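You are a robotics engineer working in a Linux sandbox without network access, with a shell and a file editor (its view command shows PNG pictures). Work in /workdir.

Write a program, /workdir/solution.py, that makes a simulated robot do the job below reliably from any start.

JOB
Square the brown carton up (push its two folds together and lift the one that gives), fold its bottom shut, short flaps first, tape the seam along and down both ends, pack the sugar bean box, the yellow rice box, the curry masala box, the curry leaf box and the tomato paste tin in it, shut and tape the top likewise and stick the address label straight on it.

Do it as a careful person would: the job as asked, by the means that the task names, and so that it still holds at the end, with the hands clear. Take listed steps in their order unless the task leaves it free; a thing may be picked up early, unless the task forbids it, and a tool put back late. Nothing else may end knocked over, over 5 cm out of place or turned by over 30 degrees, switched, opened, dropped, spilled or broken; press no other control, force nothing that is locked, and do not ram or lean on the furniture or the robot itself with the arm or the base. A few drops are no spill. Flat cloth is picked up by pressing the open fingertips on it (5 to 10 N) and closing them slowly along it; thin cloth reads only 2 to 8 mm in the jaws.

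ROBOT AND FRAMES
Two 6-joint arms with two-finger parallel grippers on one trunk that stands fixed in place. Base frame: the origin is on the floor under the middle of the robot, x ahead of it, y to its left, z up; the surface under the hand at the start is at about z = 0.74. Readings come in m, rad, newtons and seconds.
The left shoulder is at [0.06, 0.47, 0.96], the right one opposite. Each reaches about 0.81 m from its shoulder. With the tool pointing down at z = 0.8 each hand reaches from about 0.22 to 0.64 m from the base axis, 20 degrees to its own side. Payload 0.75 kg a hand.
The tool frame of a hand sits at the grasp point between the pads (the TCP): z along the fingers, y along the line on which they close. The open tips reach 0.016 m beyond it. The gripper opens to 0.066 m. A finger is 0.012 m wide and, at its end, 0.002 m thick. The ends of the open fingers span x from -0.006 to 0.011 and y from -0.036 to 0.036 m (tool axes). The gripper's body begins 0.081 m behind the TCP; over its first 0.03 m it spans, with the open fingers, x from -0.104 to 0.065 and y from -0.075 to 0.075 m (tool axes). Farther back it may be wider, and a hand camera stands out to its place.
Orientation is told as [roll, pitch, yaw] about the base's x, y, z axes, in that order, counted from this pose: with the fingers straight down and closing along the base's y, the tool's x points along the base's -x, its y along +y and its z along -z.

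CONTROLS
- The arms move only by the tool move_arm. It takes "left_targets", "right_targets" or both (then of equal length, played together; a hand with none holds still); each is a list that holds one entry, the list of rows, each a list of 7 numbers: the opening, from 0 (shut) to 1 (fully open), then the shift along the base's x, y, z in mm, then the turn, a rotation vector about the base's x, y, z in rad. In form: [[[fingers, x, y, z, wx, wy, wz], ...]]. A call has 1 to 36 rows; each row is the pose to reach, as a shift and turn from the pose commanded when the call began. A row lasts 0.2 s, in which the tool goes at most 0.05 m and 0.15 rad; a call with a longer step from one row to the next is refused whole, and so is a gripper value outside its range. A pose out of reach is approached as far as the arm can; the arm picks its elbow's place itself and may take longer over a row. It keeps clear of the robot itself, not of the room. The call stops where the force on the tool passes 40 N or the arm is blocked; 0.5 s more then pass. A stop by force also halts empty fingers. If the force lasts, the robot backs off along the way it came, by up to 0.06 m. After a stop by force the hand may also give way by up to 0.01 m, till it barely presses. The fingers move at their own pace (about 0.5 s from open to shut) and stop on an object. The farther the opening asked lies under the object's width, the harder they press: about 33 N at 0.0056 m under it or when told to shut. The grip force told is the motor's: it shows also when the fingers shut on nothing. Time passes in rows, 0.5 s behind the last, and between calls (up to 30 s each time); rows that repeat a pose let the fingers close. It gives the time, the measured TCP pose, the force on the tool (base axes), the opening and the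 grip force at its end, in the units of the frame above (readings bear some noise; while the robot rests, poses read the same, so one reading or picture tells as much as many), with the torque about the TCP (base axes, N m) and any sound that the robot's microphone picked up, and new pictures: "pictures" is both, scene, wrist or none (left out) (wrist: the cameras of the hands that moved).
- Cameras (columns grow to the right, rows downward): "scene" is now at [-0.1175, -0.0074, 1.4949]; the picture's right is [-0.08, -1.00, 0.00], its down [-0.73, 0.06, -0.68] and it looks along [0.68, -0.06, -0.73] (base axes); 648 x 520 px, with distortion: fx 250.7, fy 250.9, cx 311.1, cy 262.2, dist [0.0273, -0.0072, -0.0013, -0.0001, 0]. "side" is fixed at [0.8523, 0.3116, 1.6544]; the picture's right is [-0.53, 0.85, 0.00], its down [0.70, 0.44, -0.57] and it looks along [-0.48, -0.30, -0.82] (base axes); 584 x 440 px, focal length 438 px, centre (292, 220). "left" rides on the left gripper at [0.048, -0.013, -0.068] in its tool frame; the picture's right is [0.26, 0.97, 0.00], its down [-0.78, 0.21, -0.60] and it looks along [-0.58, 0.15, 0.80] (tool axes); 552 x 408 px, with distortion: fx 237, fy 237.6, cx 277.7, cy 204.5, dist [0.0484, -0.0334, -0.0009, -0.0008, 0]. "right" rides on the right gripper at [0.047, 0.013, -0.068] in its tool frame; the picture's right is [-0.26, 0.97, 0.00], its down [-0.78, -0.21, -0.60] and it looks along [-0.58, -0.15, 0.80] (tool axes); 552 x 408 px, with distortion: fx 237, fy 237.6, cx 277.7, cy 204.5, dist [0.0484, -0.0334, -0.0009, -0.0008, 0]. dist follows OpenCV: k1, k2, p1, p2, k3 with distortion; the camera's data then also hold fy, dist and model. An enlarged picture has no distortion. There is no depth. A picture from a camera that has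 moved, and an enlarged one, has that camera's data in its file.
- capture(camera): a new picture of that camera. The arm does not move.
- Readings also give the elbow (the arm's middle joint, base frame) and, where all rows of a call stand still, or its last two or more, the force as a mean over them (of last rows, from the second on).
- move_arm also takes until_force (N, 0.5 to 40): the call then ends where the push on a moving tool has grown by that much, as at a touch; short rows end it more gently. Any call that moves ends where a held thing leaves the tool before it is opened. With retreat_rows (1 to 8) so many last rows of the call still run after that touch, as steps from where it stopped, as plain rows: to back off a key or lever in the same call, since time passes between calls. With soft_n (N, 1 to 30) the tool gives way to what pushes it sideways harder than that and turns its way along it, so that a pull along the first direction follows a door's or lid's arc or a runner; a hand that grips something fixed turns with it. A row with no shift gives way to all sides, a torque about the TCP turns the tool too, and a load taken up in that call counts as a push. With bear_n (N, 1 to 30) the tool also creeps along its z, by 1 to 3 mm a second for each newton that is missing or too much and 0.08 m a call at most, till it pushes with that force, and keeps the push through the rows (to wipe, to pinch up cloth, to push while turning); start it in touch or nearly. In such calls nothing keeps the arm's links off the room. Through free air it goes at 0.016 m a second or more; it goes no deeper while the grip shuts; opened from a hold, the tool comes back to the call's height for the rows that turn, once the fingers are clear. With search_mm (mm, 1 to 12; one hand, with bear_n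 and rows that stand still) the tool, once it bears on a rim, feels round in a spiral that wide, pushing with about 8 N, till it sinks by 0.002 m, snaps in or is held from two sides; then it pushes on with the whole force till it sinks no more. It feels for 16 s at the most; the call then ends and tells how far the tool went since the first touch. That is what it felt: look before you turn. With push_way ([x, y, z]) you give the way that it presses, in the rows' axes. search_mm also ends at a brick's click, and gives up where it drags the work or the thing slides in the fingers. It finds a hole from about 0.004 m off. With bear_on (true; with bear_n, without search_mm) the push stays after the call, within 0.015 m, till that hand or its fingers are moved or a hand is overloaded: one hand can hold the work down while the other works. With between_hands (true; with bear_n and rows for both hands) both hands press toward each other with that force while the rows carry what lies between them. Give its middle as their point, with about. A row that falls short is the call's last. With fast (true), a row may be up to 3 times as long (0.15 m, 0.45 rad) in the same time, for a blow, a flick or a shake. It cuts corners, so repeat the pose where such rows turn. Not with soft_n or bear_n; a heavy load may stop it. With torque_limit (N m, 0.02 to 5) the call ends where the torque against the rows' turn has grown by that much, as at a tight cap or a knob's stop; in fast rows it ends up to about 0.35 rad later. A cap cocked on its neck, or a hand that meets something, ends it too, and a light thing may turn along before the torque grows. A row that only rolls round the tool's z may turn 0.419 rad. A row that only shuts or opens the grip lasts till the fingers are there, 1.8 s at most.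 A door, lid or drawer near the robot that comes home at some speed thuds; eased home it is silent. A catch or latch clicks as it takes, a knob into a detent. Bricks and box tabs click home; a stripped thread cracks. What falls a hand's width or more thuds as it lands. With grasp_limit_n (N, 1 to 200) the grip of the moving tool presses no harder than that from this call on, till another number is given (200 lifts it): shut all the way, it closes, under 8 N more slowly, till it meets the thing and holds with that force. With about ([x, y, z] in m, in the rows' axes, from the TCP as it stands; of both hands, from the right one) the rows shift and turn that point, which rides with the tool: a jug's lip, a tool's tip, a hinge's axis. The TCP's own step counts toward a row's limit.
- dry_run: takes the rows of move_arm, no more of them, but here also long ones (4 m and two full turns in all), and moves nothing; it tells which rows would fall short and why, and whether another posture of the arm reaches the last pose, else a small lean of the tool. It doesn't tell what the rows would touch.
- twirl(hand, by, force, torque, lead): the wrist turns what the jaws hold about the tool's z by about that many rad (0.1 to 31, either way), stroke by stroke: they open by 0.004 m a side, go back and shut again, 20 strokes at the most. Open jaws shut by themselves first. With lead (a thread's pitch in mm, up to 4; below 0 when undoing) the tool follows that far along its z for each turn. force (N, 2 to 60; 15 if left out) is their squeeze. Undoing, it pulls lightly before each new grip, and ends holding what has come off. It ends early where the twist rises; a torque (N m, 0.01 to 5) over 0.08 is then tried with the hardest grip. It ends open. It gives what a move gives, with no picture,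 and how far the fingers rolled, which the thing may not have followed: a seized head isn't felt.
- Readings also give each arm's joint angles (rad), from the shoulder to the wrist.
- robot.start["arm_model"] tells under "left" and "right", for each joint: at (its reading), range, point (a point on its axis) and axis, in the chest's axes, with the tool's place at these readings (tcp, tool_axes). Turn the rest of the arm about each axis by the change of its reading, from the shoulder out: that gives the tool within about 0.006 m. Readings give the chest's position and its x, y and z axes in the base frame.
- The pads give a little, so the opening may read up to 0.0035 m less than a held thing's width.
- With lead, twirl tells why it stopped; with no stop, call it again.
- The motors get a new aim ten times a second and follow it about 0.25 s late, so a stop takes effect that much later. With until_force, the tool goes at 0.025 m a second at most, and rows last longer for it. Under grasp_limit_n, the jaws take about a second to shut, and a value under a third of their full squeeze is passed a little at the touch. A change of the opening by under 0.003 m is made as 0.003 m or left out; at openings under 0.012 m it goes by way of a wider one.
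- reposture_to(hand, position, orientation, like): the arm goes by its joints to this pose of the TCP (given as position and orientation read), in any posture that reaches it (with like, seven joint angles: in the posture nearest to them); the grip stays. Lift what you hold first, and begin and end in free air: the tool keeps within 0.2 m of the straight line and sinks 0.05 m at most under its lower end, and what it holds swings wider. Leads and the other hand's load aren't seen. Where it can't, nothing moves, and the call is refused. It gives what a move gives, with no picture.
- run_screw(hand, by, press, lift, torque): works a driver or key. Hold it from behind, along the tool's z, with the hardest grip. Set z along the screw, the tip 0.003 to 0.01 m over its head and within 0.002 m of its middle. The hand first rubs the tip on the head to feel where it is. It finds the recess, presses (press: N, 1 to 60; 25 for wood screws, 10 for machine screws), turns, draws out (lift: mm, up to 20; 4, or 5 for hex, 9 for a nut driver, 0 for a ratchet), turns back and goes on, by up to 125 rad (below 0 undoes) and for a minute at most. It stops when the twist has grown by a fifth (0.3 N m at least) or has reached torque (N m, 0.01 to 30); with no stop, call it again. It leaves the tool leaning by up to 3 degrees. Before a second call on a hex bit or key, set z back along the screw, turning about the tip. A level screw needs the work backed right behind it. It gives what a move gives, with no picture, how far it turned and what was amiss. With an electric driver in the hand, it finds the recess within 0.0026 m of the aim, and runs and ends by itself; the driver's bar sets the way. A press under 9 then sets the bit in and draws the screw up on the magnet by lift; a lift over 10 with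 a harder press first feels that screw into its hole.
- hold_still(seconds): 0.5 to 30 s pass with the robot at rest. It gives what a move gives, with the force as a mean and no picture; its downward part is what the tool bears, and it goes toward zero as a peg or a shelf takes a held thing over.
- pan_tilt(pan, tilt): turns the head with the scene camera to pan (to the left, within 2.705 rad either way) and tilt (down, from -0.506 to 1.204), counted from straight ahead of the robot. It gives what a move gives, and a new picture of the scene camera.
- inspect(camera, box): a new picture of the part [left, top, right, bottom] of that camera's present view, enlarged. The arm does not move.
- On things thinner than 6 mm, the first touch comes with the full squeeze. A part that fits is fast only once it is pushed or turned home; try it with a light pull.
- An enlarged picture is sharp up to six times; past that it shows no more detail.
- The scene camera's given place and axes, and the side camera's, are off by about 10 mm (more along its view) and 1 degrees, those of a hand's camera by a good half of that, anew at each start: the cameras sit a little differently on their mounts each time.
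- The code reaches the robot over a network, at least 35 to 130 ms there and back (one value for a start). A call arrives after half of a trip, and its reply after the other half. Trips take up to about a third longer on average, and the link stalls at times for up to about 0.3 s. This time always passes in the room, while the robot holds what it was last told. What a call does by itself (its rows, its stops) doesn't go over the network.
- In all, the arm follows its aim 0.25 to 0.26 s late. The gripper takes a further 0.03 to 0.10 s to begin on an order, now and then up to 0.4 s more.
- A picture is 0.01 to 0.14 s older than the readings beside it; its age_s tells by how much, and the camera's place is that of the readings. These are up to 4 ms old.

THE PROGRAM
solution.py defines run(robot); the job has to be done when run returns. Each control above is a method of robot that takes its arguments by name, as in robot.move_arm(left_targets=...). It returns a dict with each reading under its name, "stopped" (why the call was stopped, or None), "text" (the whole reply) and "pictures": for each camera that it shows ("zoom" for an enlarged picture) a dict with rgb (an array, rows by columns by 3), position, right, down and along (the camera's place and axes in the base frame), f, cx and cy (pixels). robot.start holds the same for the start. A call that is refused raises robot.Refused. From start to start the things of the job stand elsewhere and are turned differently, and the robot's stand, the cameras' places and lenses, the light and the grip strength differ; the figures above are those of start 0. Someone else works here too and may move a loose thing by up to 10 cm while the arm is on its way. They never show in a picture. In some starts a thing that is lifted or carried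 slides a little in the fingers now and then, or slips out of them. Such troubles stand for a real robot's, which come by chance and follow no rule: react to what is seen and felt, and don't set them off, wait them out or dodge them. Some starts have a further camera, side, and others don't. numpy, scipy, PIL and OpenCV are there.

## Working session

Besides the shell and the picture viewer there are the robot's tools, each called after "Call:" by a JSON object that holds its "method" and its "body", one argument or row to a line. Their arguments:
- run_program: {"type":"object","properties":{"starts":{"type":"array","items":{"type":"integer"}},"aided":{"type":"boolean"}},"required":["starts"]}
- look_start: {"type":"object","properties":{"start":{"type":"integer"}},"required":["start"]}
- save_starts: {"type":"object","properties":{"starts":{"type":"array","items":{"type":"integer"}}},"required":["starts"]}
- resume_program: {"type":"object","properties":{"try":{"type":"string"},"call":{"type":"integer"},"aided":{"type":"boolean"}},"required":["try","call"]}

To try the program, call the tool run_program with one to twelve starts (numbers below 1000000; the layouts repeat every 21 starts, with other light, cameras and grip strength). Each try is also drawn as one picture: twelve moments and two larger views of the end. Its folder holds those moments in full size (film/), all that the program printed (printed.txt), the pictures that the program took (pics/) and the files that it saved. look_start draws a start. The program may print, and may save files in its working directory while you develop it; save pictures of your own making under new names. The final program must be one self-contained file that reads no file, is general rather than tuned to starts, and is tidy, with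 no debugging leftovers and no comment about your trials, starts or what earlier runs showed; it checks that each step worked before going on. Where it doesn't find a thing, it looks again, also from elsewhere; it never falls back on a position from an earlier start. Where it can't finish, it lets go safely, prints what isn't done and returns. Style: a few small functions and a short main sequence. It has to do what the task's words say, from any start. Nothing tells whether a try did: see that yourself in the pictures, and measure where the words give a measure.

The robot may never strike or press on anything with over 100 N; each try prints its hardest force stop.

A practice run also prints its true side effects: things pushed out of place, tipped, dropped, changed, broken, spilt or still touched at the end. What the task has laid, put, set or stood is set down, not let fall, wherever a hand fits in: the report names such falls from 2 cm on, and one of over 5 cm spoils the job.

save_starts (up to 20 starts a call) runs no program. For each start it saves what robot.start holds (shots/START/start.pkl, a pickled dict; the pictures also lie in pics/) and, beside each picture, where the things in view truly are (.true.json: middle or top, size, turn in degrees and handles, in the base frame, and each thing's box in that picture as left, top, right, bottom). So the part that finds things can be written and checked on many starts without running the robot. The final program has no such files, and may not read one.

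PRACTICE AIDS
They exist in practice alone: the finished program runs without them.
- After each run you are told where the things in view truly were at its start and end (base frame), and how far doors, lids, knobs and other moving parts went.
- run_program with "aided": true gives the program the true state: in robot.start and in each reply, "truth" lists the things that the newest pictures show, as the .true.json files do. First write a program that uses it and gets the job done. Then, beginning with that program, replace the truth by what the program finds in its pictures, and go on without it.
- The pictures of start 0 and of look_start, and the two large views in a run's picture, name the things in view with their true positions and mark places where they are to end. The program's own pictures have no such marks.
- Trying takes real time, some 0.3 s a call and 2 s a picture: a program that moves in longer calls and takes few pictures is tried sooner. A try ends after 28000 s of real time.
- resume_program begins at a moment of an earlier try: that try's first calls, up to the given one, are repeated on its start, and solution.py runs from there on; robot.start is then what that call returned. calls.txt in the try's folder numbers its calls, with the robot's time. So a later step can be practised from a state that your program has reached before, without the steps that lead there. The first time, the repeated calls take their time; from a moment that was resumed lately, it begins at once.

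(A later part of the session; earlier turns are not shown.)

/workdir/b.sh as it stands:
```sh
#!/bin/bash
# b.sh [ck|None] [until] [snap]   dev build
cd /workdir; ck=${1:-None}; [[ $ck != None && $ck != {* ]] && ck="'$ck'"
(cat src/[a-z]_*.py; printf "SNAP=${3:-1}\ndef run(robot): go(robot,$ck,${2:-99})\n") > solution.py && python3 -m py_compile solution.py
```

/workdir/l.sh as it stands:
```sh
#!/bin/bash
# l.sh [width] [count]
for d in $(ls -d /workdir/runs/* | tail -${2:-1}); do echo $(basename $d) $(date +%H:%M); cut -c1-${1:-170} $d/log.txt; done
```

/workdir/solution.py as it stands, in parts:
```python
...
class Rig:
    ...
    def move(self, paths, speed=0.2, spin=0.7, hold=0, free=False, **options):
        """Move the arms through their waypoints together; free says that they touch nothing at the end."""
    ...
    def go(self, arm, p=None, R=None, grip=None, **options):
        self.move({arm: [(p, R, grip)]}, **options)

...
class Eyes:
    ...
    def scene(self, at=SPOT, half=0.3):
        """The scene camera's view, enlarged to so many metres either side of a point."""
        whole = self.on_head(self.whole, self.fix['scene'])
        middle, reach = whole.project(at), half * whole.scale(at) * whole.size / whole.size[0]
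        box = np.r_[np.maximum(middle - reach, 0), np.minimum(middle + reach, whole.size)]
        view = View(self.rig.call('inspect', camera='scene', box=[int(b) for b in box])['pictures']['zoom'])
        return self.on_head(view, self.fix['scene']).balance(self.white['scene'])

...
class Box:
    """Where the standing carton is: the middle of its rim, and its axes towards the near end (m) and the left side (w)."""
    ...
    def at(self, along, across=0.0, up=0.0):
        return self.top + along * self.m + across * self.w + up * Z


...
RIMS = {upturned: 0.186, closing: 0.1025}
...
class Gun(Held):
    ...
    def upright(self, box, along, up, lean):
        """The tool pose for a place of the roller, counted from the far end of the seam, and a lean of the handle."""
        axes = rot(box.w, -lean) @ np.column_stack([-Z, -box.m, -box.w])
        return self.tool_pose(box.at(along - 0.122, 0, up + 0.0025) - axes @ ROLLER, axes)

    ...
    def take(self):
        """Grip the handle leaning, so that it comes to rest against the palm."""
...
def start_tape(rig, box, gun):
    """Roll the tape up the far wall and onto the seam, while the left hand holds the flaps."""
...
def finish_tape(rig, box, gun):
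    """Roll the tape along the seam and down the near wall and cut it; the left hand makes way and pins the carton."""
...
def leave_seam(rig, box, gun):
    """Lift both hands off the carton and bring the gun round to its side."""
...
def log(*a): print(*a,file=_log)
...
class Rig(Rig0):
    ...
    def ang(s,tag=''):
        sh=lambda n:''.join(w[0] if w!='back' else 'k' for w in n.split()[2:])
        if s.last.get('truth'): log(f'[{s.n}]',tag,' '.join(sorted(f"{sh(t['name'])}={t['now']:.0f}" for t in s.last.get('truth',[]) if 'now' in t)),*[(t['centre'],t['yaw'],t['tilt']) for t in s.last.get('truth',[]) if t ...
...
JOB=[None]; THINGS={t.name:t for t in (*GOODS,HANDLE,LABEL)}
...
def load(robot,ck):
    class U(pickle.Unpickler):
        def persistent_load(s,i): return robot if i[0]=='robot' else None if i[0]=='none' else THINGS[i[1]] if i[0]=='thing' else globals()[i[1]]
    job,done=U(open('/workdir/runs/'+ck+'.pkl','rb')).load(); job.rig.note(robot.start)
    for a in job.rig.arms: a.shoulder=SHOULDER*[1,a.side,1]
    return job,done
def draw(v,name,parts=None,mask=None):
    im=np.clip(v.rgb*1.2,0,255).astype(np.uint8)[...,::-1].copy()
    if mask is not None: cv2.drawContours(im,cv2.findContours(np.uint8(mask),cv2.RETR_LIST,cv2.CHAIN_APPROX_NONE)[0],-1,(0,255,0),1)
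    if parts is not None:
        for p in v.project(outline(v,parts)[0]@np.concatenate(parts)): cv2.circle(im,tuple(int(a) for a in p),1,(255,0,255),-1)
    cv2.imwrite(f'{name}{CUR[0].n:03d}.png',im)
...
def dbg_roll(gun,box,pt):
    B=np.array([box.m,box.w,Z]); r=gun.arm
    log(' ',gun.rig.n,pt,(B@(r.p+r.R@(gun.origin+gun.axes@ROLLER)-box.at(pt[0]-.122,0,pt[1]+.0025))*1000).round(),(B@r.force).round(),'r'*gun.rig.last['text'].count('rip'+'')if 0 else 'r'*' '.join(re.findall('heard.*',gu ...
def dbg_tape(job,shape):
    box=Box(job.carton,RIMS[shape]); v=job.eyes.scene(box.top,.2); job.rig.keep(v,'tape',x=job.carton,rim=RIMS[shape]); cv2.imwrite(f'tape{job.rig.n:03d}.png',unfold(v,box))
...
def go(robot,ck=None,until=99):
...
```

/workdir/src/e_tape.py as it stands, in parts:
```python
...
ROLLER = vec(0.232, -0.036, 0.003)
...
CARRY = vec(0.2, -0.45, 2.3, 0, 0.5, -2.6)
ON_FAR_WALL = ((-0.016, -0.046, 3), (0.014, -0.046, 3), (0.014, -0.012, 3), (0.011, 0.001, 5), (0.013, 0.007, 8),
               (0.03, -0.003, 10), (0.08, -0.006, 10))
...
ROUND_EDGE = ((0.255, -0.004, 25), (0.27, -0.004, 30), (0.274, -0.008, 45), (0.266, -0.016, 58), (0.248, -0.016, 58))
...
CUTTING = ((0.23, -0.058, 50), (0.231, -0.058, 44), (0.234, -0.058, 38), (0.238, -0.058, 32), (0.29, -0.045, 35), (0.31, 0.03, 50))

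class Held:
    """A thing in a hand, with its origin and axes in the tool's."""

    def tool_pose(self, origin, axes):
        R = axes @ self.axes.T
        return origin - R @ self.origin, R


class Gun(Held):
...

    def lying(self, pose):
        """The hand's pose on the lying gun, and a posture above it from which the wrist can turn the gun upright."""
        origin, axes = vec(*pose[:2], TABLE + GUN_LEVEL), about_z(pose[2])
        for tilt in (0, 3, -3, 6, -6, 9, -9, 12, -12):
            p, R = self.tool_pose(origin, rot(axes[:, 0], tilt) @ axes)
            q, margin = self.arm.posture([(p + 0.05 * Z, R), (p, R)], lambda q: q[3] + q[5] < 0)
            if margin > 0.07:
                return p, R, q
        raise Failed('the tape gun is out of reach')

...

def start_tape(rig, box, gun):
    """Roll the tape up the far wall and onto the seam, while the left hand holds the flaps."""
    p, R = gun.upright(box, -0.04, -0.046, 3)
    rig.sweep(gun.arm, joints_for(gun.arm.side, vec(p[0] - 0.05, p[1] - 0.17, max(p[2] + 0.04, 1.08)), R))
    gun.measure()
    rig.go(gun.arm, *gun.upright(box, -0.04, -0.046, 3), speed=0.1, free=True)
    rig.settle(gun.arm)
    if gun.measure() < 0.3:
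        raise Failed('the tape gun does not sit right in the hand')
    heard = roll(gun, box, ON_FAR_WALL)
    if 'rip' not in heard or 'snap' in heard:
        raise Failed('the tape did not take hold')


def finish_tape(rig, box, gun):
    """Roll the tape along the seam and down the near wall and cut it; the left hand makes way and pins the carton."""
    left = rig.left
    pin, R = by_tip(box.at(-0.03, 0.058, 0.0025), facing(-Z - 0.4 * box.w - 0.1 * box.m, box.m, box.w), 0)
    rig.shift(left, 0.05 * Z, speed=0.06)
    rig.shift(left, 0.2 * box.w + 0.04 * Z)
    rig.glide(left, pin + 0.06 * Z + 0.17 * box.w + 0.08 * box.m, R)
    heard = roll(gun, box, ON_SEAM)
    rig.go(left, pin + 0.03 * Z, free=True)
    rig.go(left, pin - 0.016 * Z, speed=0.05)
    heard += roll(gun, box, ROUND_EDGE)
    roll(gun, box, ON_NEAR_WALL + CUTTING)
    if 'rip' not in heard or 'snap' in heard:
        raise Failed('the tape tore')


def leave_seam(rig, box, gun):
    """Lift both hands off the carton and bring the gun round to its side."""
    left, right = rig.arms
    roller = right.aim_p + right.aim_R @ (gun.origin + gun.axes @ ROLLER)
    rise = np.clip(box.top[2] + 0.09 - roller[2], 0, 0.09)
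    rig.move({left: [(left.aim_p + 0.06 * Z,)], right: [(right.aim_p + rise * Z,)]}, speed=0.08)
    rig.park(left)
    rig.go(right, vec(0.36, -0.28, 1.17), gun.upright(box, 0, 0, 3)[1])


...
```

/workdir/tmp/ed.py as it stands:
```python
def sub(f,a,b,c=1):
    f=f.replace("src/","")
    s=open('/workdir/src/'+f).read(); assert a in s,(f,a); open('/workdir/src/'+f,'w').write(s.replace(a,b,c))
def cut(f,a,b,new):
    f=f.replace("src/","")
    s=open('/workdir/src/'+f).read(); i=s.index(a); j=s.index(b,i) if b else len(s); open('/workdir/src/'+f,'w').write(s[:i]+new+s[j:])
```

```bash
cd /workdir; L=runs/074_start3/log.txt; n=$(grep -n "packing the goods" $L | head -1 | cut -d: -f1); sed -n "$n,\$p" $L | cut -c1-150 | head -56
```

```text
checkpoint 348 packing the goods 626 cpu 16
see opened [ 0.3832 -0.0295] [158.9 -34.1 -32.1] 0.9 
[349]  ftf=-34 ktf=-34 ltf=0 rtf=0 ([0.36, -0.109, 0.792], 159.0, 90)
[356] held ktf=-34 kw=92 lbf=90 ltf=90 lw=88 rbf=90 rtf=86 rw=88 ([0.359, -0.109, 0.794], 158.0, 90)
[356]  l p[0.329 0.025 0.862] dp[ 5 -1  6] dR[-0.9 -0.8  0.1] f[ 3 -4  7] w0.0 q[ 1.   0.5  1.5  0.   0.8 -0.9]
[356]  r p[ 0.449 -0.036  0.859] dp[-3  4  4] dR[ 0.5 -0.3  0.6] f[-9 -7  3] w0.0 q[ 0.9  0.9  0.9 -0.2  1.3  1.3]
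[358] far kbf=90 kw=92 lbf=90 ltf=145 lw=88 rbf=90 rtf=105 rw=88 ([0.359, -0.109, 0.793], 158.0, 90)
[358]  l p[0.329 0.025 0.844] dp[ 5 -2 12] dR[-1.1 -0.9  0. ] f[-2  4 19] w0.0 q[ 1.   0.5  1.6  0.   0.8 -0.9]
[358]  r p[ 0.472 -0.043  0.812] dp[-7  7 -2] dR[ 0.5 -0.1  0.5] f[-10  -7   1] w0.0 q[ 0.9  1.   0.8 -0.2  1.3  1.3]
[360]  STOP stopped in row 13 (right hand): the arm was blocked (hand on something outside); the commanded pose is now the measured one
[360] TROUBLE stopped in row 13 (right hand): the arm was blocked (hand on something outside); the commanded pose is now the fold_top:1217 release:114
[360]  l p[0.329 0.024 0.844] dp[ 5 -2 13] dR[-1.5 -1.  -0.2] f[ 2 -2  5] w0.0 q[ 1.   0.5  1.6  0.   0.7 -0.9]
[360]  r p[ 0.461 -0.051  0.856] dp[0 0 0] dR[0. 0. 0.] f[3 3 2] w0.0 q[ 0.9  0.8  1.  -0.2  1.2  1.3]
[361]  ktf=-34 kw=92 lbf=90 ltf=93 lw=88 rbf=90 rtf=105 rw=88 ([0.359, -0.109, 0.793], 158.0, 90)
see opened [ 0.3773 -0.0258] [159.8 -34.  -31.4] 0.69 (-0.4, -0.07, -0.07)
[373]  ftf=-34 ktf=-34 ltf=89 ([0.354, -0.106, 0.792], 159.0, 90)
[380] held ktf=-34 kw=92 lbf=90 ltf=93 lw=88 rbf=90 rtf=92 rw=88 ([0.355, -0.106, 0.793], 159.0, 90)
[380]  l p[0.32  0.03  0.856] dp[3 0 1] dR[-0.2 -0.5  0.2] f[0 2 3] w0.0 q[ 1.   0.5  1.6  0.   0.8 -0.9]
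[380]  r p[ 0.447 -0.034  0.855] dp[1 2 0] dR[ 0.1 -0.2 -0.1] f[-7 -8  0] w0.0 q[ 0.9  0.9  0.8 -0.2  1.3  1.3]
[382] far ktf=-34 kw=92 lbf=90 ltf=148 lw=88 rbf=90 rtf=105 rw=88 ([0.355, -0.106, 0.793], 159.0, 90)
[382]  l p[0.322 0.027 0.843] dp[ 5 -3 12] dR[-1.2 -0.8  0.1] f[-1  2 16] w0.0 q[ 1.   0.5  1.6  0.   0.7 -0.9]
[382]  r p[ 0.471 -0.041  0.812] dp[-3  5 -1] dR[0.  0.2 0.2] f[-10  -8   3] w0.0 q[ 0.9  1.   0.8 -0.2  1.3  1.3]
[387] held ftf=80 kbf=90 ktf=-34 kw=92 ltf=91 rbf=90 rtf=106 rw=88 ([0.355, -0.106, 0.792], 159.0, 90)
[387]  r p[ 0.383 -0.073  0.867] dp[3 3 9] dR[ 1.  -0.7 -0.2] f[2 3 8] w0.0 q[0.8 0.4 1.9 0.9 0.3 1.9]
[388] right fbf=90 ftf=90 ktf=-34 kw=92 ltf=91 rbf=90 rtf=105 rw=88 ([0.355, -0.106, 0.792], 159.0, 90)
[388]  l p[0.322 0.026 0.843] dp[ 5 -3 11] dR[-1.4 -0.9 -0.1] f[-1  3 14] w0.0 q[ 1.   0.5  1.6  0.   0.7 -0.9]
[388]  r p[ 0.383 -0.073  0.857] dp[ 3  3 13] dR[ 1.4 -1.  -0.1] f[-3 -4 15] w0.0 q[0.8 0.4 1.9 1.  0.3 1.8]
[393] held fbf=90 ftf=90 kbf=90 ktf=82 kw=92 ltf=91 lw=88 rtf=90 ([0.355, -0.106, 0.792], 159.0, 90)
[393]  l p[0.411 0.004 0.865] dp[-2 -8 10] dR[-1.4 -0.1  0.1] f[ 1 -5  8] w0.0 q[0.7 0.8 1.2 0.8 1.  1.6]
[399] hold l p[ 0.297 -0.     0.859] dp[-1 -4 15] dR[-0.9 -0.8 -0.3] f[-6  1 22] w0.0661 q[ 1.2  0.6  1.5 -0.3  0.9 -2.2]
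[399] shut fbf=90 ftf=90 ktf=90 ltf=91 lw=88 rbf=90 rtf=90 rw=88 ([0.355, -0.106, 0.792], 159.0, 90)
checkpoint 401 shutting the top 745 cpu 20
gun at hand [ 0.4095 -0.3574  0.1736] [ 0.4094 -0.3568  0.1671] 1.0
[407] gun [[0.494, -0.324, 0.769], 10.0, 0]
[411] pinch r p[ 0.45  -0.351  0.762] dp[ 1  0 -1] dR[0.1 0.3 0.1] f[-4 -1  4] w0.0218 q[ 0.4  0.5  2.4 -2.9  0.5 -0.1]
gun [-2.5  0.6  5.2] [-0.1 -7.  -0. ] 0.43
gun [-0.3  0.2  0.5] [0.1 0.9 0.1] 0.82
  420 (-0.016, -0.046, 3) [-2. -0.  1.] [-7. 10. -2.] 
  421 (0.014, -0.046, 3) [-22.  -4.   3.] [-7.  4. -5.] r
  422 (0.014, -0.012, 3) [-21.  -6.   3.] [-6.  1. -8.] r
  423 (0.011, 0.001, 5) [-5. -1.  7.] [-1.  1. -6.] 
  424 (0.013, 0.007, 8) [-2. -1.  1.] [-6. 10. -1.] 
  425 (0.03, -0.003, 10) [-5.  1. 10.] [-5.  9.  1.] 
[426]  text: ['heard: snap, rip']
  426 (0.08, -0.006, 10) [-7.  4. 13.] [-3.  7.  1.] r
[429]  text: ['heard: snap']
[435] gun [[0.494, -0.321, 0.769], 12.0, 0]
[435] down r p[ 0.447 -0.351  0.771] dp[1 1 2] dR[ 0.2 -0.5  0.2] f[ 4  1 -7] w0.0218 q[ 0.4  0.6  2.5 -3.   0.9 -0. ]
[439] TROUBLE the tape did not take hold tape_shut:1436 start_tape:1379
[439]  l p[0.332 0.42  1.049] dp[ 2  0 -1] dR[ 0.3  0.3 -0.3] f[3 0 0] w0.0655 q[ 0.2 -0.3  1.9 -0.   1.5  0.2]
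[439]  r p[ 0.33  -0.42   1.044] dp[ 0  0 -6] dR[-0.5  1.4  0.2] f[ 1  0 -3] w0.0527 q[ 0.2 -0.3  1.9 -0.   1.5  0.2]
[440]  ftf=90 ltf=91 ([0.355, -0.106, 0.792], 159.0, 90)
see closing [ 0.3762 -0.0256] [159.9  95.7  85.3] 0.94 
[441]  ftf=90 ltf=91 ([0.355, -0.106, 0.792], 159.0, 90)
[448] held fbf=90 ftf=90 kbf=90 ktf=90 kw=92 ltf=91 rtf=90 rw=88 ([0.355, -0.106, 0.792], 159.0, 90)
[448]  l p[0.393 0.017 0.859] dp[ 1 -1  1] dR[-0.1 -0.1  0.2] f[1 0 2] w0.0 q[0.7 0.7 1.4 0.8 1.  1.5]
```

```bash
cd /workdir && ls runs/074_start{0,3,8,11,12}/tape*.png | tr '\n' ' '; python3 - <<'E'
import cv2,numpy as np,glob
fs=sorted(glob.glob('runs/074_start0/tape*.png'))[:2]+sorted(glob.glob('runs/074_start8/tape*.png'))[:2]+sorted(glob.glob('runs/074_start12/tape*.png'))[1:2]
cv2.imwrite('tmp/m.png',np.hstack([cv2.imread(f)[:,60:300] for f in fs])); print(fs)
E
L=runs/074_start0/log.txt; n=$(grep -n "shutting the top" $L | head -1 | cut -d: -f1); sed -n "$n,\$p" $L | cut -c1-120 | head -36 | tail -31
```

```text
runs/074_start0/tape325.png runs/074_start0/tape557.png runs/074_start0/tape592.png runs/074_start11/tape208.png runs/074_start12/tape213.png runs/074_start12/tape438.png runs/074_start12/tape478.png runs/074_start3/tape211.png runs/074_start8/tape208.png runs/074_start8/tape434.png runs/074_start8/tape477.png ['runs/074_start0/tape325.png', 'runs/074_start0/tape557.png', 'runs/074_start8/tape208.png', 'runs/074_start8/tape434.png', 'runs/074_start12/tape438.png']
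gun [ 1.6 -0.4 -1.9] [ 0.1  1.2 -0.1] 0.81
  514 (-0.016, -0.046, 3) [-2. -0. -6.] [-8. 11. -3.] 
  515 (0.014, -0.046, 3) [-20.  -3.  -4.] [-11.   9.  -3.] r
  516 (0.014, -0.012, 3) [-19.  -5.  -5.] [-3. -0. -9.] r
  517 (0.011, 0.001, 5) [-11.  -2.  -1.] [-2.  1. -7.] 
  518 (0.013, 0.007, 8) [-6.  1.  1.] [-7. 10.  1.] 
  519 (0.03, -0.003, 10) [-7.  5. 10.] [-6.  8.  3.] r
  520 (0.08, -0.006, 10) [-8.  7. 13.] [-4.  9.  4.] rr
  524 (0.16, -0.006, 15) [-8.  9. 13.] [-2.  6.  2.] rr
  525 (0.23, -0.006, 25) [-9.  8. 13.] [-3. -7.  0.] rr
  528 (0.255, -0.004, 25) [-1.  6.  3.] [-1. -5. -6.] 
  529 (0.27, -0.004, 30) [0. 3. 2.] [-3. -7. -5.] 
  530 (0.274, -0.008, 45) [1. 4. 2.] [-4. -8. -4.] 
  531 (0.266, -0.016, 58) [ 1.  3. -0.] [-5. -8. -4.] 
  532 (0.248, -0.016, 58) [ 7.  3. -5.] [ 8.  8. -6.] 
  533 (0.229, -0.018, 58) [14.  6. -6.] [10.  7. -6.] r
  534 (0.229, -0.035, 58) [14.  6. -4.] [ 6.  0. -0.] r
[535]  text: ['heard: snap, rip']
  535 (0.229, -0.058, 57) [14.  6. -3.] [ 6.  0. -1.] r
  536 (0.23, -0.058, 50) [12.  5. -6.] [ 8.  7. -8.] 
  537 (0.231, -0.058, 44) [14.  7. -0.] [10.  8. -4.] 
  538 (0.234, -0.058, 38) [14.  8.  2.] [10.  7. -3.] 
  539 (0.238, -0.058, 32) [16.  9.  3.] [ 8.  8. -2.] 
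  540 (0.29, -0.045, 35) [1. 3. 1.] [-4. -6. -5.] 
[541]  text: ['heard: snap']
  541 (0.31, 0.03, 50) [0. 3. 1.] [-5. -7. -6.] 
[551] gun [[0.438, -0.389, 0.772], 17.0, 5]
[551] down r p[ 0.402 -0.416  0.761] dp[ 2 -1  2] dR[-0.1 -0.6  0. ] f[ 3  0 -6] w0.022 q[-0.   0.5  2.6 -0.5 -0.9 -3. ]
see closing [ 0.379  -0.0285] [159.1  91.1  86.4] 0.93 
[556]  ftf=90 ltf=92 ([0.349, -0.115, 0.792], 158.0, 90)
tape 1 [0.29, 0.28, 0.28, 0.28, 0.21, 0.2, 0.17]
```

View /workdir/tmp/m.png

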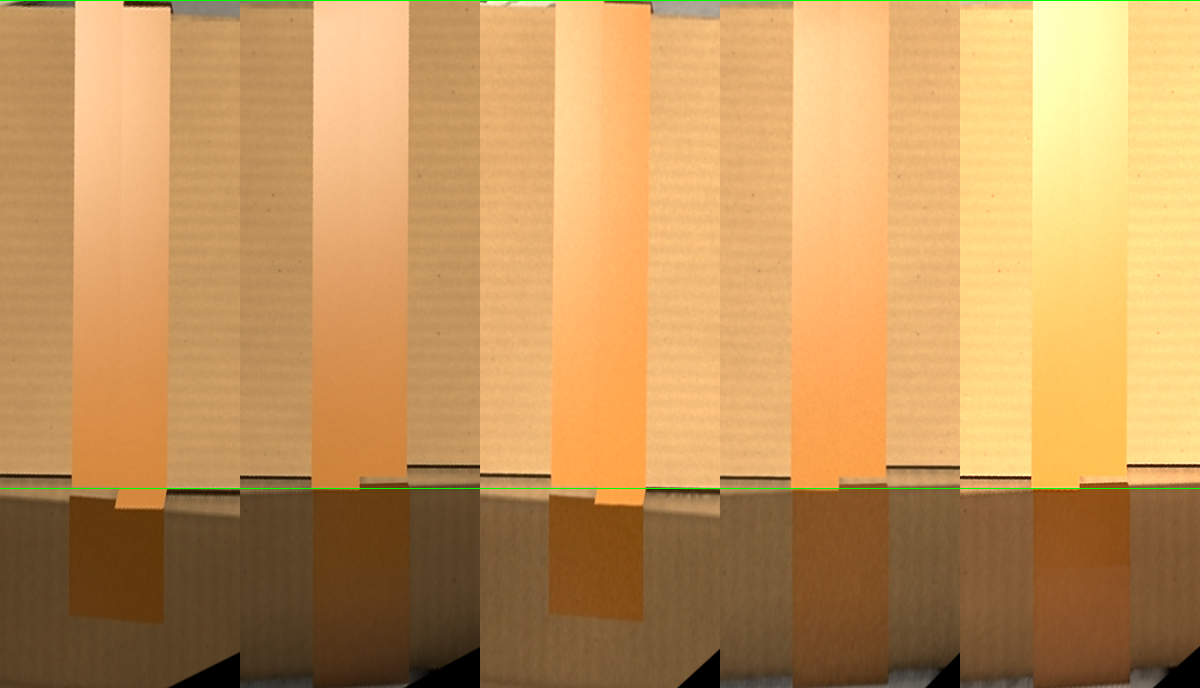

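```bash
cd /workdir && grep checkpoint runs/074_start{3,9,11}/log.txt | grep -E "short|shutting the top"; ./b.sh 074_start3/ck401 9 0; cat >> solution.py <<'E'
def roll(gun, box, points):
    rig = gun.rig; rig.sounds = ''
    for point in points:
        last=DBG.get('pt',point); DBG['pt']=point
        n=max(1,int(round(abs(point[0]-last[0])/.02))) if 0.02<point[0]<0.24 and point[2]<30 else 1
        for k in range(1,n+1):
            pt=tuple(float(round(a+(b-a)*k/n,3)) for a,b in zip(last,point))
            rig.move({gun.arm: [gun.upright(box, *pt)]}, speed=0.04, spin=0.4, hold=1); dbg_roll(gun, box, pt)
            if 0.0<pt[0]<0.24 and pt[2]<30:
                v=JOB[0].eyes.scene(box.at(pt[0]-.122,0,.04),.13); draw(v,'z'); rig.ang()
    return rig.sounds
def run(robot):
    job,_=load(robot,'074_start3/ck401'); JOB[0]=job; rig=job.rig; gun=job.gun
    box = Box(job.carton, RIMS[closing]); gun.take()
    try: start_tape(rig,box,gun)
    except Failed as e: log(e)
    try: finish_tape(rig,box,gun)
    except Failed as e: log(e)
    leave_seam(rig,box,gun); dbg_tape(job,closing)
E
python3 -m py_compile solution.py
```

```text
runs/074_start3/log.txt:checkpoint 134 folding the short bottom flaps 208 cpu 8
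runs/074_start3/log.txt:checkpoint 401 shutting the top 745 cpu 20
runs/074_start9/log.txt:checkpoint 242 folding the short bottom flaps 344 cpu 11
runs/074_start11/log.txt:checkpoint 134 folding the short bottom flaps 190 cpu 9
runs/074_start11/log.txt:checkpoint 381 shutting the top 693 cpu 18
```

Call:
{"method": "resume_program", "body": {
  "try": "074_start3",
  "call": 401,
  "aided": true
}}

```text
start 3: the program ran to its end; ended at 842 s after 72 calls; force stops 0; side effects: pk gun is still touched; picture: runs/078_start3/film.png
truly, at the start (base frame, m): brown carton middle [0.309, 0.06, 0.742], turned -85.0 degrees; sugar bean box middle [0.284, 0.253, 0.761], turned 0.0 degrees; brown carton inside top [0.264, 0.055, 0.828], turned -85.0 degrees; yellow rice box middle [0.277, 0.369, 0.761], turned 44.0 degrees; curry masala box middle [0.401, 0.408, 0.755], turned 135.0 degrees; curry leaf box middle [0.447, 0.259, 0.754], turned 104.0 degrees; tomato paste tin middle [0.264, -0.303, 0.759], turned -68.0 degrees; address label middle [0.615, 0.319, 0.815], turned -59.0 degrees; brown carton front top flap middle [0.402, 0.068, 0.742], turned to 0.0 degrees (shut 90.0, open 0.0); brown carton left wall middle [0.305, 0.094, 0.749], turned to 2.0 degrees (shut 90.0, open 0.0); brown carton left top flap middle [0.395, 0.103, 0.749], turned to 0.0 degrees (shut 90.0, open 0.0); brown carton back wall middle [0.324, -0.11, 0.752], turned to 178.0 degrees (shut 90.0, open 0.0); brown carton back top flap middle [0.418, -0.101, 0.752], turned to 0.0 degrees (shut 90.0, open 0.0); brown carton front bottom flap middle [0.215, 0.051, 0.742], turned to 0.0 degrees (shut 90.0, open 0.0); brown carton left bottom flap middle [0.216, 0.086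, 0.749], turned to 0.0 degrees (shut 90.0, open 0.0); brown carton back bottom flap middle [0.231, -0.118, 0.752], turned to 0.0 degrees (shut 90.0, open 0.0)
truly, at the end (base frame, m): brown carton middle [0.355, -0.109, 0.792], turned 159.0 degrees; sugar bean box middle [0.31, -0.004, 0.768], turned 71.0 degrees; brown carton inside top [0.386, -0.028, 0.748], turned 159.0 degrees; yellow rice box middle [0.383, -0.031, 0.764], turned 68.0 degrees; curry masala box middle [0.309, -0.005, 0.804], turned 71.0 degrees; curry leaf box middle [0.388, 0.003, 0.799], turned -111.0 degrees; tomato paste tin middle [0.358, -0.073, 0.804], turned 2.0 degrees; address label middle [0.615, 0.319, 0.815], turned -59.0 degrees; red tape gun middle [0.378, -0.283, 1.12], turned -20.0 degrees; brown carton front top flap middle [0.37, -0.069, 0.843], turned to 90.2 degrees (shut 90.0, open 0.0); brown carton left top flap middle [0.456, -0.057, 0.838], turned to 91.2 degrees (shut 90.0, open 0.0); label feeder middle [0.637, 0.332, 0.777], turned -59.0 degrees; brown carton right top flap middle [0.311, 0.003, 0.839], turned to 90.0 degrees (shut 90.0, open 0.0); brown carton back top flap middle [0.397, 0.015, 0.843], turned to 90.3 degrees (shut 90.0, open 0.0)
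truly, parts that move: brown carton front top flap turns from 90 (shut) to 0 (open) degrees: 0 at the start, -62.7 to 90.3 on the way, 90.2 at the end; brown carton left wall turns from 90 (shut) to 0 (open) degrees: 2 at the start, 2 to 135 on the way, 88 at the end; brown carton left top flap turns from 90 (shut) to 0 (open) degrees: 0 at the start, 0 to 149.8 on the way, 91.2 at the end; brown carton back wall turns from 90 (shut) to 0 (open) degrees: 178 at the start, 45 to 178 on the way, 92 at the end; brown carton back top flap turns from 90 (shut) to 0 (open) degrees: 0 at the start, -60.2 to 90.3 on the way, 90.3 at the end; brown carton front bottom flap turns from 90 (shut) to 0 (open) degrees: 0 at the start, -1 to 90 on the way, 90 at the end; brown carton left bottom flap turns from 90 (shut) to 0 (open) degrees: 0 at the start, -1.1 to 153.2 on the way, 89.7 at the end; brown carton back bottom flap turns from 90 (shut) to 0 (open) degrees: 0 at the start, -1.5 to 90.3 on the way, 90 at the end
```

```bash
cd /workdir && ./l.sh 130 | head -70
```

```text
078_start3 10:36
gun at hand [ 0.4095 -0.3574  0.1731] [ 0.4095 -0.3568  0.1685] 1.02
[407] gun [[0.494, -0.324, 0.769], 10.0, 0]
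[411] pinch r p[ 0.45  -0.351  0.762] dp[ 1  0 -1] dR[-0.1  0.1  0.1] f[-5 -1  4] w0.0218 q[ 0.4  0.5  2.4 -2.9  0.5 -0.1]
gun [-3.3  0.4  4.9] [-0.  -7.2 -0. ] 0.43
gun [0.1 0.2 0.5] [0.1 0.9 0.1] 0.81
  420 (-0.016, -0.046, 3.0) [-2. -1.  1.] [-8. 11. -2.] 
  421 (0.014, -0.046, 3.0) [-21.  -4.   3.] [-11.   9.  -2.] r
[422]  fbf=90 ftf=90 kbf=90 ktf=90 kw=92 lbf=90 ltf=91 ([0.355, -0.106, 0.792], 159.0, 90)
  423 (0.014, -0.012, 3.0) [-21.  -4.   4.] [-5.  1. -7.] r
[424]  fbf=90 ftf=90 kbf=90 ktf=90 kw=92 lbf=90 ltf=91 ([0.355, -0.106, 0.792], 159.0, 90)
  425 (0.011, 0.001, 5.0) [-3.  1.  7.] [-4.  6. -4.] 
[426]  fbf=90 ftf=90 kbf=90 ktf=90 kw=92 lbf=90 ltf=91 ([0.355, -0.106, 0.792], 159.0, 90)
  427 (0.013, 0.007, 8.0) [-1.  0.  0.] [-5. 10. -2.] 
[428]  fbf=90 ftf=90 kbf=90 ktf=90 kw=92 lbf=90 ltf=91 ([0.355, -0.106, 0.792], 159.0, 90)
  429 (0.03, -0.003, 10.0) [-5.  2.  9.] [-5.  8.  1.] 
[430]  fbf=90 ftf=90 kbf=90 ktf=90 kw=92 lbf=90 ltf=91 ([0.355, -0.106, 0.792], 159.0, 90)
  431 (0.055, -0.005, 10.0) [-6.  4. 12.] [-5.  8.  2.] r
[432]  fbf=90 ftf=90 kbf=90 ktf=90 kw=92 lbf=90 ltf=91 ([0.355, -0.106, 0.792], 159.0, 90)
  433 (0.08, -0.006, 10.0) [-5.  6. 13.] [-3.  7.  2.] r
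[434]  fbf=90 ftf=90 kbf=90 ktf=90 kw=92 lbf=90 ltf=91 ([0.355, -0.106, 0.792], 159.0, 90)
  438 (0.1, -0.006, 11.25) [-4.  5. 13.] [-4.  8.  3.] r
[439]  ftf=90 kbf=90 ktf=90 kw=92 ltf=91 rtf=90 rw=88 ([0.355, -0.106, 0.792], 159.0, 90)
  440 (0.12, -0.006, 12.5) [-5.  5. 13.] [-2.  5.  0.] r
[441]  ftf=90 kbf=90 ktf=90 kw=92 ltf=91 rtf=90 rw=88 ([0.355, -0.106, 0.792], 159.0, 90)
  442 (0.14, -0.006, 13.75) [-5.  4. 13.] [-3.  7.  2.] r
[443]  ftf=90 kbf=90 ktf=90 kw=92 ltf=91 rtf=90 rw=88 ([0.355, -0.106, 0.792], 159.0, 90)
  444 (0.16, -0.006, 15.0) [-5.  6. 13.] [-3.  8.  2.] r
[445]  ftf=90 kbf=90 ktf=90 kw=92 ltf=91 rtf=90 rw=88 ([0.355, -0.106, 0.792], 159.0, 90)
  446 (0.177, -0.006, 17.5) [-5.  4. 13.] [-2.  8.  2.] r
[447]  ftf=90 kbf=90 ktf=90 kw=92 ltf=91 rtf=90 rw=88 ([0.355, -0.106, 0.792], 159.0, 90)
  448 (0.195, -0.006, 20.0) [-6.  2. 13.] [ 0.  2. 10.] r
[449]  ftf=90 kbf=90 ktf=90 kw=92 ltf=91 rtf=90 rw=88 ([0.355, -0.106, 0.792], 159.0, 90)
  450 (0.213, -0.006, 22.5) [-11.   4.  13.] [-2. -6.  4.] r
[451]  ftf=90 kbf=90 ktf=90 kw=92 ltf=91 rtf=90 rw=88 ([0.355, -0.106, 0.792], 159.0, 90)
  452 (0.23, -0.006, 25.0) [-10.   6.  12.] [-2. -6.  2.] r
[453]  ftf=90 kbf=90 ktf=90 kw=92 ltf=91 rtf=90 rw=88 ([0.355, -0.106, 0.792], 159.0, 90)
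  456 (0.255, -0.004, 25.0) [-1.  1. -2.] [-2. -5. -6.] 
  457 (0.27, -0.004, 30.0) [-2.  0. -3.] [-2. -8. -6.] 
  458 (0.274, -0.008, 45.0) [ 0. -1. -0.] [-3. -7. -4.] 
  459 (0.266, -0.016, 58.0) [-0. -1. -1.] [-6. -6. -4.] 
  460 (0.248, -0.016, 58.0) [ 1. -2.  1.] [ 7.  8. -6.] 
  461 (0.229, -0.018, 58.0) [12.  2. -1.] [10.  7. -5.] r
  462 (0.229, -0.035, 58.0) [11.  2. -6.] [ 6.  1. -1.] r
[463]  text: ['heard: snap, rip']
  463 (0.229, -0.058, 57.0) [11. -1. -6.] [ 5.  0. -1.] r
  464 (0.23, -0.058, 50.0) [ 8.  1. -1.] [ 8.  7. -6.] 
[465]  text: ['heard: snap']
  465 (0.231, -0.058, 44.0) [ 8.  1. -2.] [ 7.  7. -6.] 
  466 (0.234, -0.058, 38.0) [9. 3. 2.] [ 7.  7. -4.] 
  467 (0.238, -0.058, 32.0) [10.  3.  3.] [ 8.  7. -3.] 
  468 (0.29, -0.045, 35.0) [ 0. -0. -3.] [-3. -6. -5.] 
  469 (0.31, 0.03, 50.0) [ 0. -1. -2.] [-5. -7. -4.] 
```

```bash
cd /workdir && python3 - <<'E'
import cv2,pickle,numpy as np
d=pickle.load(open('runs/074_start8/v165_gun.pkl','rb')); im=d['view']['rgb'][...,::-1]
d=pickle.load(open('runs/074_start9/v272_gun.pkl','rb')); im2=d['view']['rgb'][...,::-1]
a=cv2.resize(im2[300:420,70:230],None,fx=4,fy=4,interpolation=cv2.INTER_CUBIC)
b=cv2.resize(im2[130:250,450:610],None,fx=4,fy=4,interpolation=cv2.INTER_CUBIC)
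cv2.imwrite('tmp/m.png',np.hstack([a,b]))
E
```

```text
(no output)
```

View /workdir/tmp/m.png

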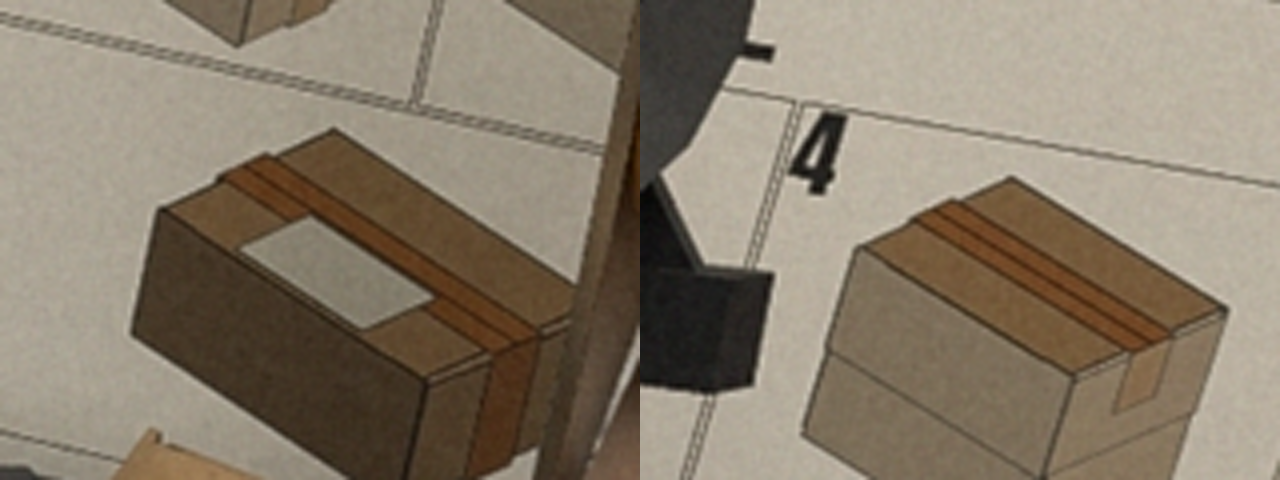

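```bash
cd /workdir && python3 - <<'E'
import sys; sys.path.insert(0,'tmp')
from ed import *
f='e_tape.py'
cut(f,"ON_FAR_WALL = ","class Held","""BEFORE_WALL = (-0.016, -0.046, 3)
ON_FAR_WALL = ((0.016, -0.046, 3), (0.016, -0.012, 3))
ROUND_FAR_EDGE = ((0.011, 0.001, 5), (0.013, 0.007, 8))
ON_SEAM = ((0.02, -0.011, 10), (0.08, -0.011, 10), (0.16, -0.011, 15), (0.24, -0.011, 25))
ROUND_NEAR_EDGE = ((0.256, -0.002, 25), (0.27, -0.004, 30), (0.274, -0.008, 45), (0.266, -0.016, 58), (0.248, -0.016, 58))
ON_NEAR_WALL = ((0.226, -0.018, 58), (0.226, -0.035, 58), (0.226, -0.058, 57),
                (0.228, -0.058, 50), (0.231, -0.058, 44), (0.234, -0.058, 38), (0.238, -0.058, 32))
OFF_WALL = ((0.29, -0.045, 35), (0.31, 0.03, 50))


""")
cut(f,"def roll(gun, box, points):","def start_tape",'''def roll(gun, box, points, into=0 * X, press=0.0):
    """Take the roller through points, pressing into a face so that the hand is held back by at least so much."""
    rig, arm, deeper = gun.rig, gun.arm, 0.0

    def to(point):
        p, R = gun.upright(box, *point)
        rig.go(arm, p + deeper * into, R, speed=0.04, spin=0.4, hold=1)
        dbg_roll(gun, box, point)  #D

    to(points[0])
    missing = press - gun.lag(into)
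    if missing > 0.001:
        deeper = min(missing + 0.001, 0.01)
        to(points[0])
    for point in points[1:]:
        to(point)


''')
sub(f,"    def lying(self, pose):",'''    def roller(self, p, R):
        return p + R @ (self.origin + self.axes @ ROLLER)

    def lag(self, way):
        arm = self.arm
        return (self.roller(arm.aim_p, arm.aim_R) - self.roller(arm.p, arm.R)) @ way

    def lying(self, pose):''')
sub(f,"""    heard = roll(gun, box, ON_FAR_WALL)
    if 'rip' not in heard or 'snap' in heard:
""","""    rig.sounds = ''
    roll(gun, box, [BEFORE_WALL])
    roll(gun, box, ON_FAR_WALL, box.m, 0.021)
    roll(gun, box, ROUND_FAR_EDGE)
    roll(gun, box, ON_SEAM[:2], -Z, 0.016)
    if 'rip' not in rig.sounds or 'snap' in rig.sounds:
""")
sub(f,"    heard = roll(gun, box, ON_SEAM)\n","    roll(gun, box, ON_SEAM[1:], -Z, 0.017)\n")
sub(f,"""    heard += roll(gun, box, ROUND_EDGE)
    roll(gun, box, ON_NEAR_WALL + CUTTING)
    if 'rip' not in heard or 'snap' in heard:
""","""    roll(gun, box, ROUND_NEAR_EDGE)
    torn = 'snap' in rig.sounds
    roll(gun, box, ON_NEAR_WALL, -box.m, 0.016)
    roll(gun, box, OFF_WALL)
    if torn:
""")
sub(f,"""    roller = right.aim_p + right.aim_R @ (gun.origin + gun.axes @ ROLLER)
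    rise = np.clip(box.top[2] + 0.09 - roller[2], 0, 0.09)""","""    rise = np.clip(box.top[2] + 0.09 - gun.roller(right.aim_p, right.aim_R)[2], 0, 0.09)""")
E
./b.sh 074_start3/ck401 9 0; cat >> solution.py <<'E'
ON_NEAR_WALL=tuple((0.226,-round(float(d),3),58) for d in np.arange(.018,.066,.004))+ON_NEAR_WALL[3:]
def run(robot):
    job,_=load(robot,'074_start3/ck401'); JOB[0]=job; rig=job.rig; gun=job.gun
    box = Box(job.carton, RIMS[closing]); gun.take(); dbg_tape(job,closing)
    try: start_tape(rig,box,gun)
    except Failed as e: log(e)
    try: finish_tape(rig,box,gun)
    except Failed as e: log(e)
    leave_seam(rig,box,gun); dbg_tape(job,closing); rig.ang()
E
python3 -m py_compile solution.py && grep -c ROUND_NEAR_EDGE solution.py
```

```text
2
```

Call:
{"method": "resume_program", "body": {
  "try": "074_start3",
  "call": 401,
  "aided": true
}}

```text
start 3: the program ran to its end; ended at 843 s after 61 calls; force stops 0; side effects: pk gun is still touched; picture: runs/079_start3/film.png
truly, at the start (base frame, m): brown carton middle [0.309, 0.06, 0.742], turned -85.0 degrees; sugar bean box middle [0.284, 0.253, 0.761], turned 0.0 degrees; brown carton inside top [0.264, 0.055, 0.828], turned -85.0 degrees; yellow rice box middle [0.277, 0.369, 0.761], turned 44.0 degrees; curry masala box middle [0.401, 0.408, 0.755], turned 135.0 degrees; curry leaf box middle [0.447, 0.259, 0.754], turned 104.0 degrees; tomato paste tin middle [0.264, -0.303, 0.759], turned -68.0 degrees; address label middle [0.615, 0.319, 0.815], turned -59.0 degrees; brown carton front top flap middle [0.402, 0.068, 0.742], turned to 0.0 degrees (shut 90.0, open 0.0); brown carton left wall middle [0.305, 0.094, 0.749], turned to 2.0 degrees (shut 90.0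, open 0.0); brown carton left top flap middle [0.395, 0.103, 0.749], turned to 0.0 degrees (shut 90.0, open 0.0); brown carton back wall middle [0.324, -0.11, 0.752], turned to 178.0 degrees (shut 90.0, open 0.0); brown carton back top flap middle [0.418, -0.101, 0.752], turned to 0.0 degrees (shut 90.0, open 0.0); brown carton front bottom flap middle [0.215, 0.051, 0.742], turned to 0.0 degrees (shut 90.0, open 0.0); brown carton left bottom flap middle [0.216, 0.086, 0.749], turned to 0.0 degrees (shut 90.0, open 0.0); brown carton back bottom flap middle [0.231, -0.118, 0.752], turned to 0.0 degrees (shut 90.0, open 0.0)
truly, at the end (base frame, m): brown carton middle [0.355, -0.108, 0.792], turned 159.0 degrees; curry leaf box middle [0.388, 0.004, 0.799], turned -111.0 degrees; address label middle [0.615, 0.319, 0.815], turned -59.0 degrees; red tape gun middle [0.372, -0.287, 1.12], turned 4.0 degrees; brown carton front top flap middle [0.371, -0.068, 0.843], turned to 90.2 degrees (shut 90.0, open 0.0); brown carton left top flap middle [0.457, -0.055, 0.838], turned to 91.2 degrees (shut 90.0, open 0.0); label feeder middle [0.637, 0.332, 0.777], turned -59.0 degrees; brown carton right top flap middle [0.311, 0.004, 0.839], turned to 90.0 degrees (shut 90.0, open 0.0); brown carton back top flap middle [0.396, 0.016, 0.843], turned to 90.3 degrees (shut 90.0, open 0.0)
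truly, parts that move: brown carton front top flap turns from 90 (shut) to 0 (open) degrees: 0 at the start, 0 to 90.3 on the way, 90.2 at the end; brown carton left wall turns from 90 (shut) to 0 (open) degrees: 2 at the start, 2 to 88 on the way, 88 at the end; brown carton left top flap turns from 90 (shut) to 0 (open) degrees: 0 at the start, 0 to 91.2 on the way, 91.2 at the end; brown carton back wall turns from 90 (shut) to 0 (open) degrees: 178 at the start, 92 to 178 on the way, 92 at the end; brown carton back top flap turns from 90 (shut) to 0 (open) degrees: 0 at the start, 0 to 90.3 on the way, 90.3 at the end; brown carton front bottom flap turns from 90 (shut) to 0 (open) degrees: 0 at the start, 0 to 0 on the way, 0 at the end; brown carton left bottom flap turns from 90 (shut) to 0 (open) degrees: 0 at the start, 0 to 89.7 on the way, 89.7 at the end; brown carton back bottom flap turns from 90 (shut) to 0 (open) degrees: 0 at the start, 0 to 0 on the way, 0 at the end
```

```bash
cd /workdir && ./l.sh 100 | head -60; python3 - <<'E'
import cv2,numpy as np,glob
d=sorted(glob.glob('runs/079*'))[0]
cv2.imwrite('tmp/m.png',np.hstack([cv2.imread(f) for f in sorted(glob.glob(d+'/tape*.png'))]))
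E
```

```text
079_start3 12:27
gun at hand [ 0.4095 -0.3574  0.173 ] [ 0.4095 -0.3569  0.1692] 0.98
[407] gun [[0.494, -0.324, 0.769], 10.0, 0]
[411] pinch r p[ 0.449 -0.35   0.762] dp[ 0  1 -1] dR[-0.1  0.5  0.1] f[-3 -2  3] w0.0218 q[ 0.4  0.
gun [1.8 0.6 1.7] [-0.1 -3.2  0. ] 0.45
gun [0.6 0.1 0.1] [0.1 1.2 0. ] 0.84
  421 (-0.016, -0.046, 3) [-1. -0.  1.] [-7. 11. -2.] 
  422 (0.016, -0.046, 3) [-23.  -4.   3.] [-11.   9.  -3.] r
  423 (0.016, -0.012, 3) [-22.  -5.   5.] [-6.  1. -6.] r
  424 (0.011, 0.001, 5) [-2.  1.  7.] [-1.  0. -7.] 
  425 (0.013, 0.007, 8) [-0. -0.  1.] [-5. 10. -2.] 
  426 (0.02, -0.011, 10) [-6.  6. 17.] [-5.  7.  4.] r
  427 (0.08, -0.011, 10) [-7.  7. 18.] [-4.  7.  4.] rr
  431 (0.08, -0.011, 10) [-6.  7. 18.] [-2.  5.  0.] 
  432 (0.16, -0.011, 15) [-6.  8. 18.] [-2.  7.  4.] rr
  433 (0.24, -0.011, 25) [-11.  10.  16.] [-3. -6.  4.] rr
  436 (0.256, -0.002, 25) [-1.  2. -2.] [-3. -7. -5.] 
  437 (0.27, -0.004, 30) [ 1. -1. -3.] [-3. -7. -6.] 
  438 (0.274, -0.008, 45) [ 1. -0. -3.] [-4. -7. -5.] 
  439 (0.266, -0.016, 58) [ 2. -0. -1.] [-4. -7. -3.] 
  440 (0.248, -0.016, 58) [1. 1. 1.] [ 5.  7. -7.] 
  441 (0.226, -0.018, 58) [15.  3. -3.] [ 9.  6. -6.] r
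  442 (0.226, -0.022, 58) [13.  1. -7.] [ 5. -0. -1.] 
  443 (0.226, -0.026, 58) [13.  2. -7.] [ 5. -0. -2.] 
  444 (0.226, -0.03, 58) [13.  2. -7.] [ 6.  1. -1.] r
  445 (0.226, -0.034, 58) [13.  2. -6.] [ 5. -1. -2.] 
  446 (0.226, -0.038, 58) [13.  1. -6.] [ 6.  2. -1.] 
[447]  text: ['heard: snap, rip']
  447 (0.226, -0.042, 58) [13.  2. -6.] [ 5.  0. -2.] r
  448 (0.226, -0.046, 58) [13.  2. -7.] [ 5.  0. -1.] 
  449 (0.226, -0.05, 58) [13.  2. -7.] [ 6.  1. -1.] 
  450 (0.226, -0.054, 58) [13.  1. -7.] [ 6.  1. -1.] r
  451 (0.226, -0.058, 58) [13.  1. -7.] [ 5.  1. -1.] 
  452 (0.226, -0.062, 58) [12.  2. -7.] [ 5. -0. -1.] 
  453 (0.228, -0.058, 50) [ 9.  2. -3.] [ 6.  7. -6.] 
[454]  text: ['heard: snap']
  454 (0.231, -0.058, 44) [ 7.  1. -1.] [ 6.  8. -7.] 
  455 (0.234, -0.058, 38) [8. 4. 3.] [ 6.  8. -4.] 
  456 (0.238, -0.058, 32) [9. 4. 4.] [ 7.  7. -5.] 
  457 (0.29, -0.045, 35) [-0.  2. -0.] [-4. -7. -5.] 
  458 (0.31, 0.03, 50) [ 2. -1. -2.] [-5. -8. -5.] 
[462]  ftf=90 ktf=90 ltf=91 rtf=90 ([0.355, -0.108, 0.792], 159.0, 90)
```

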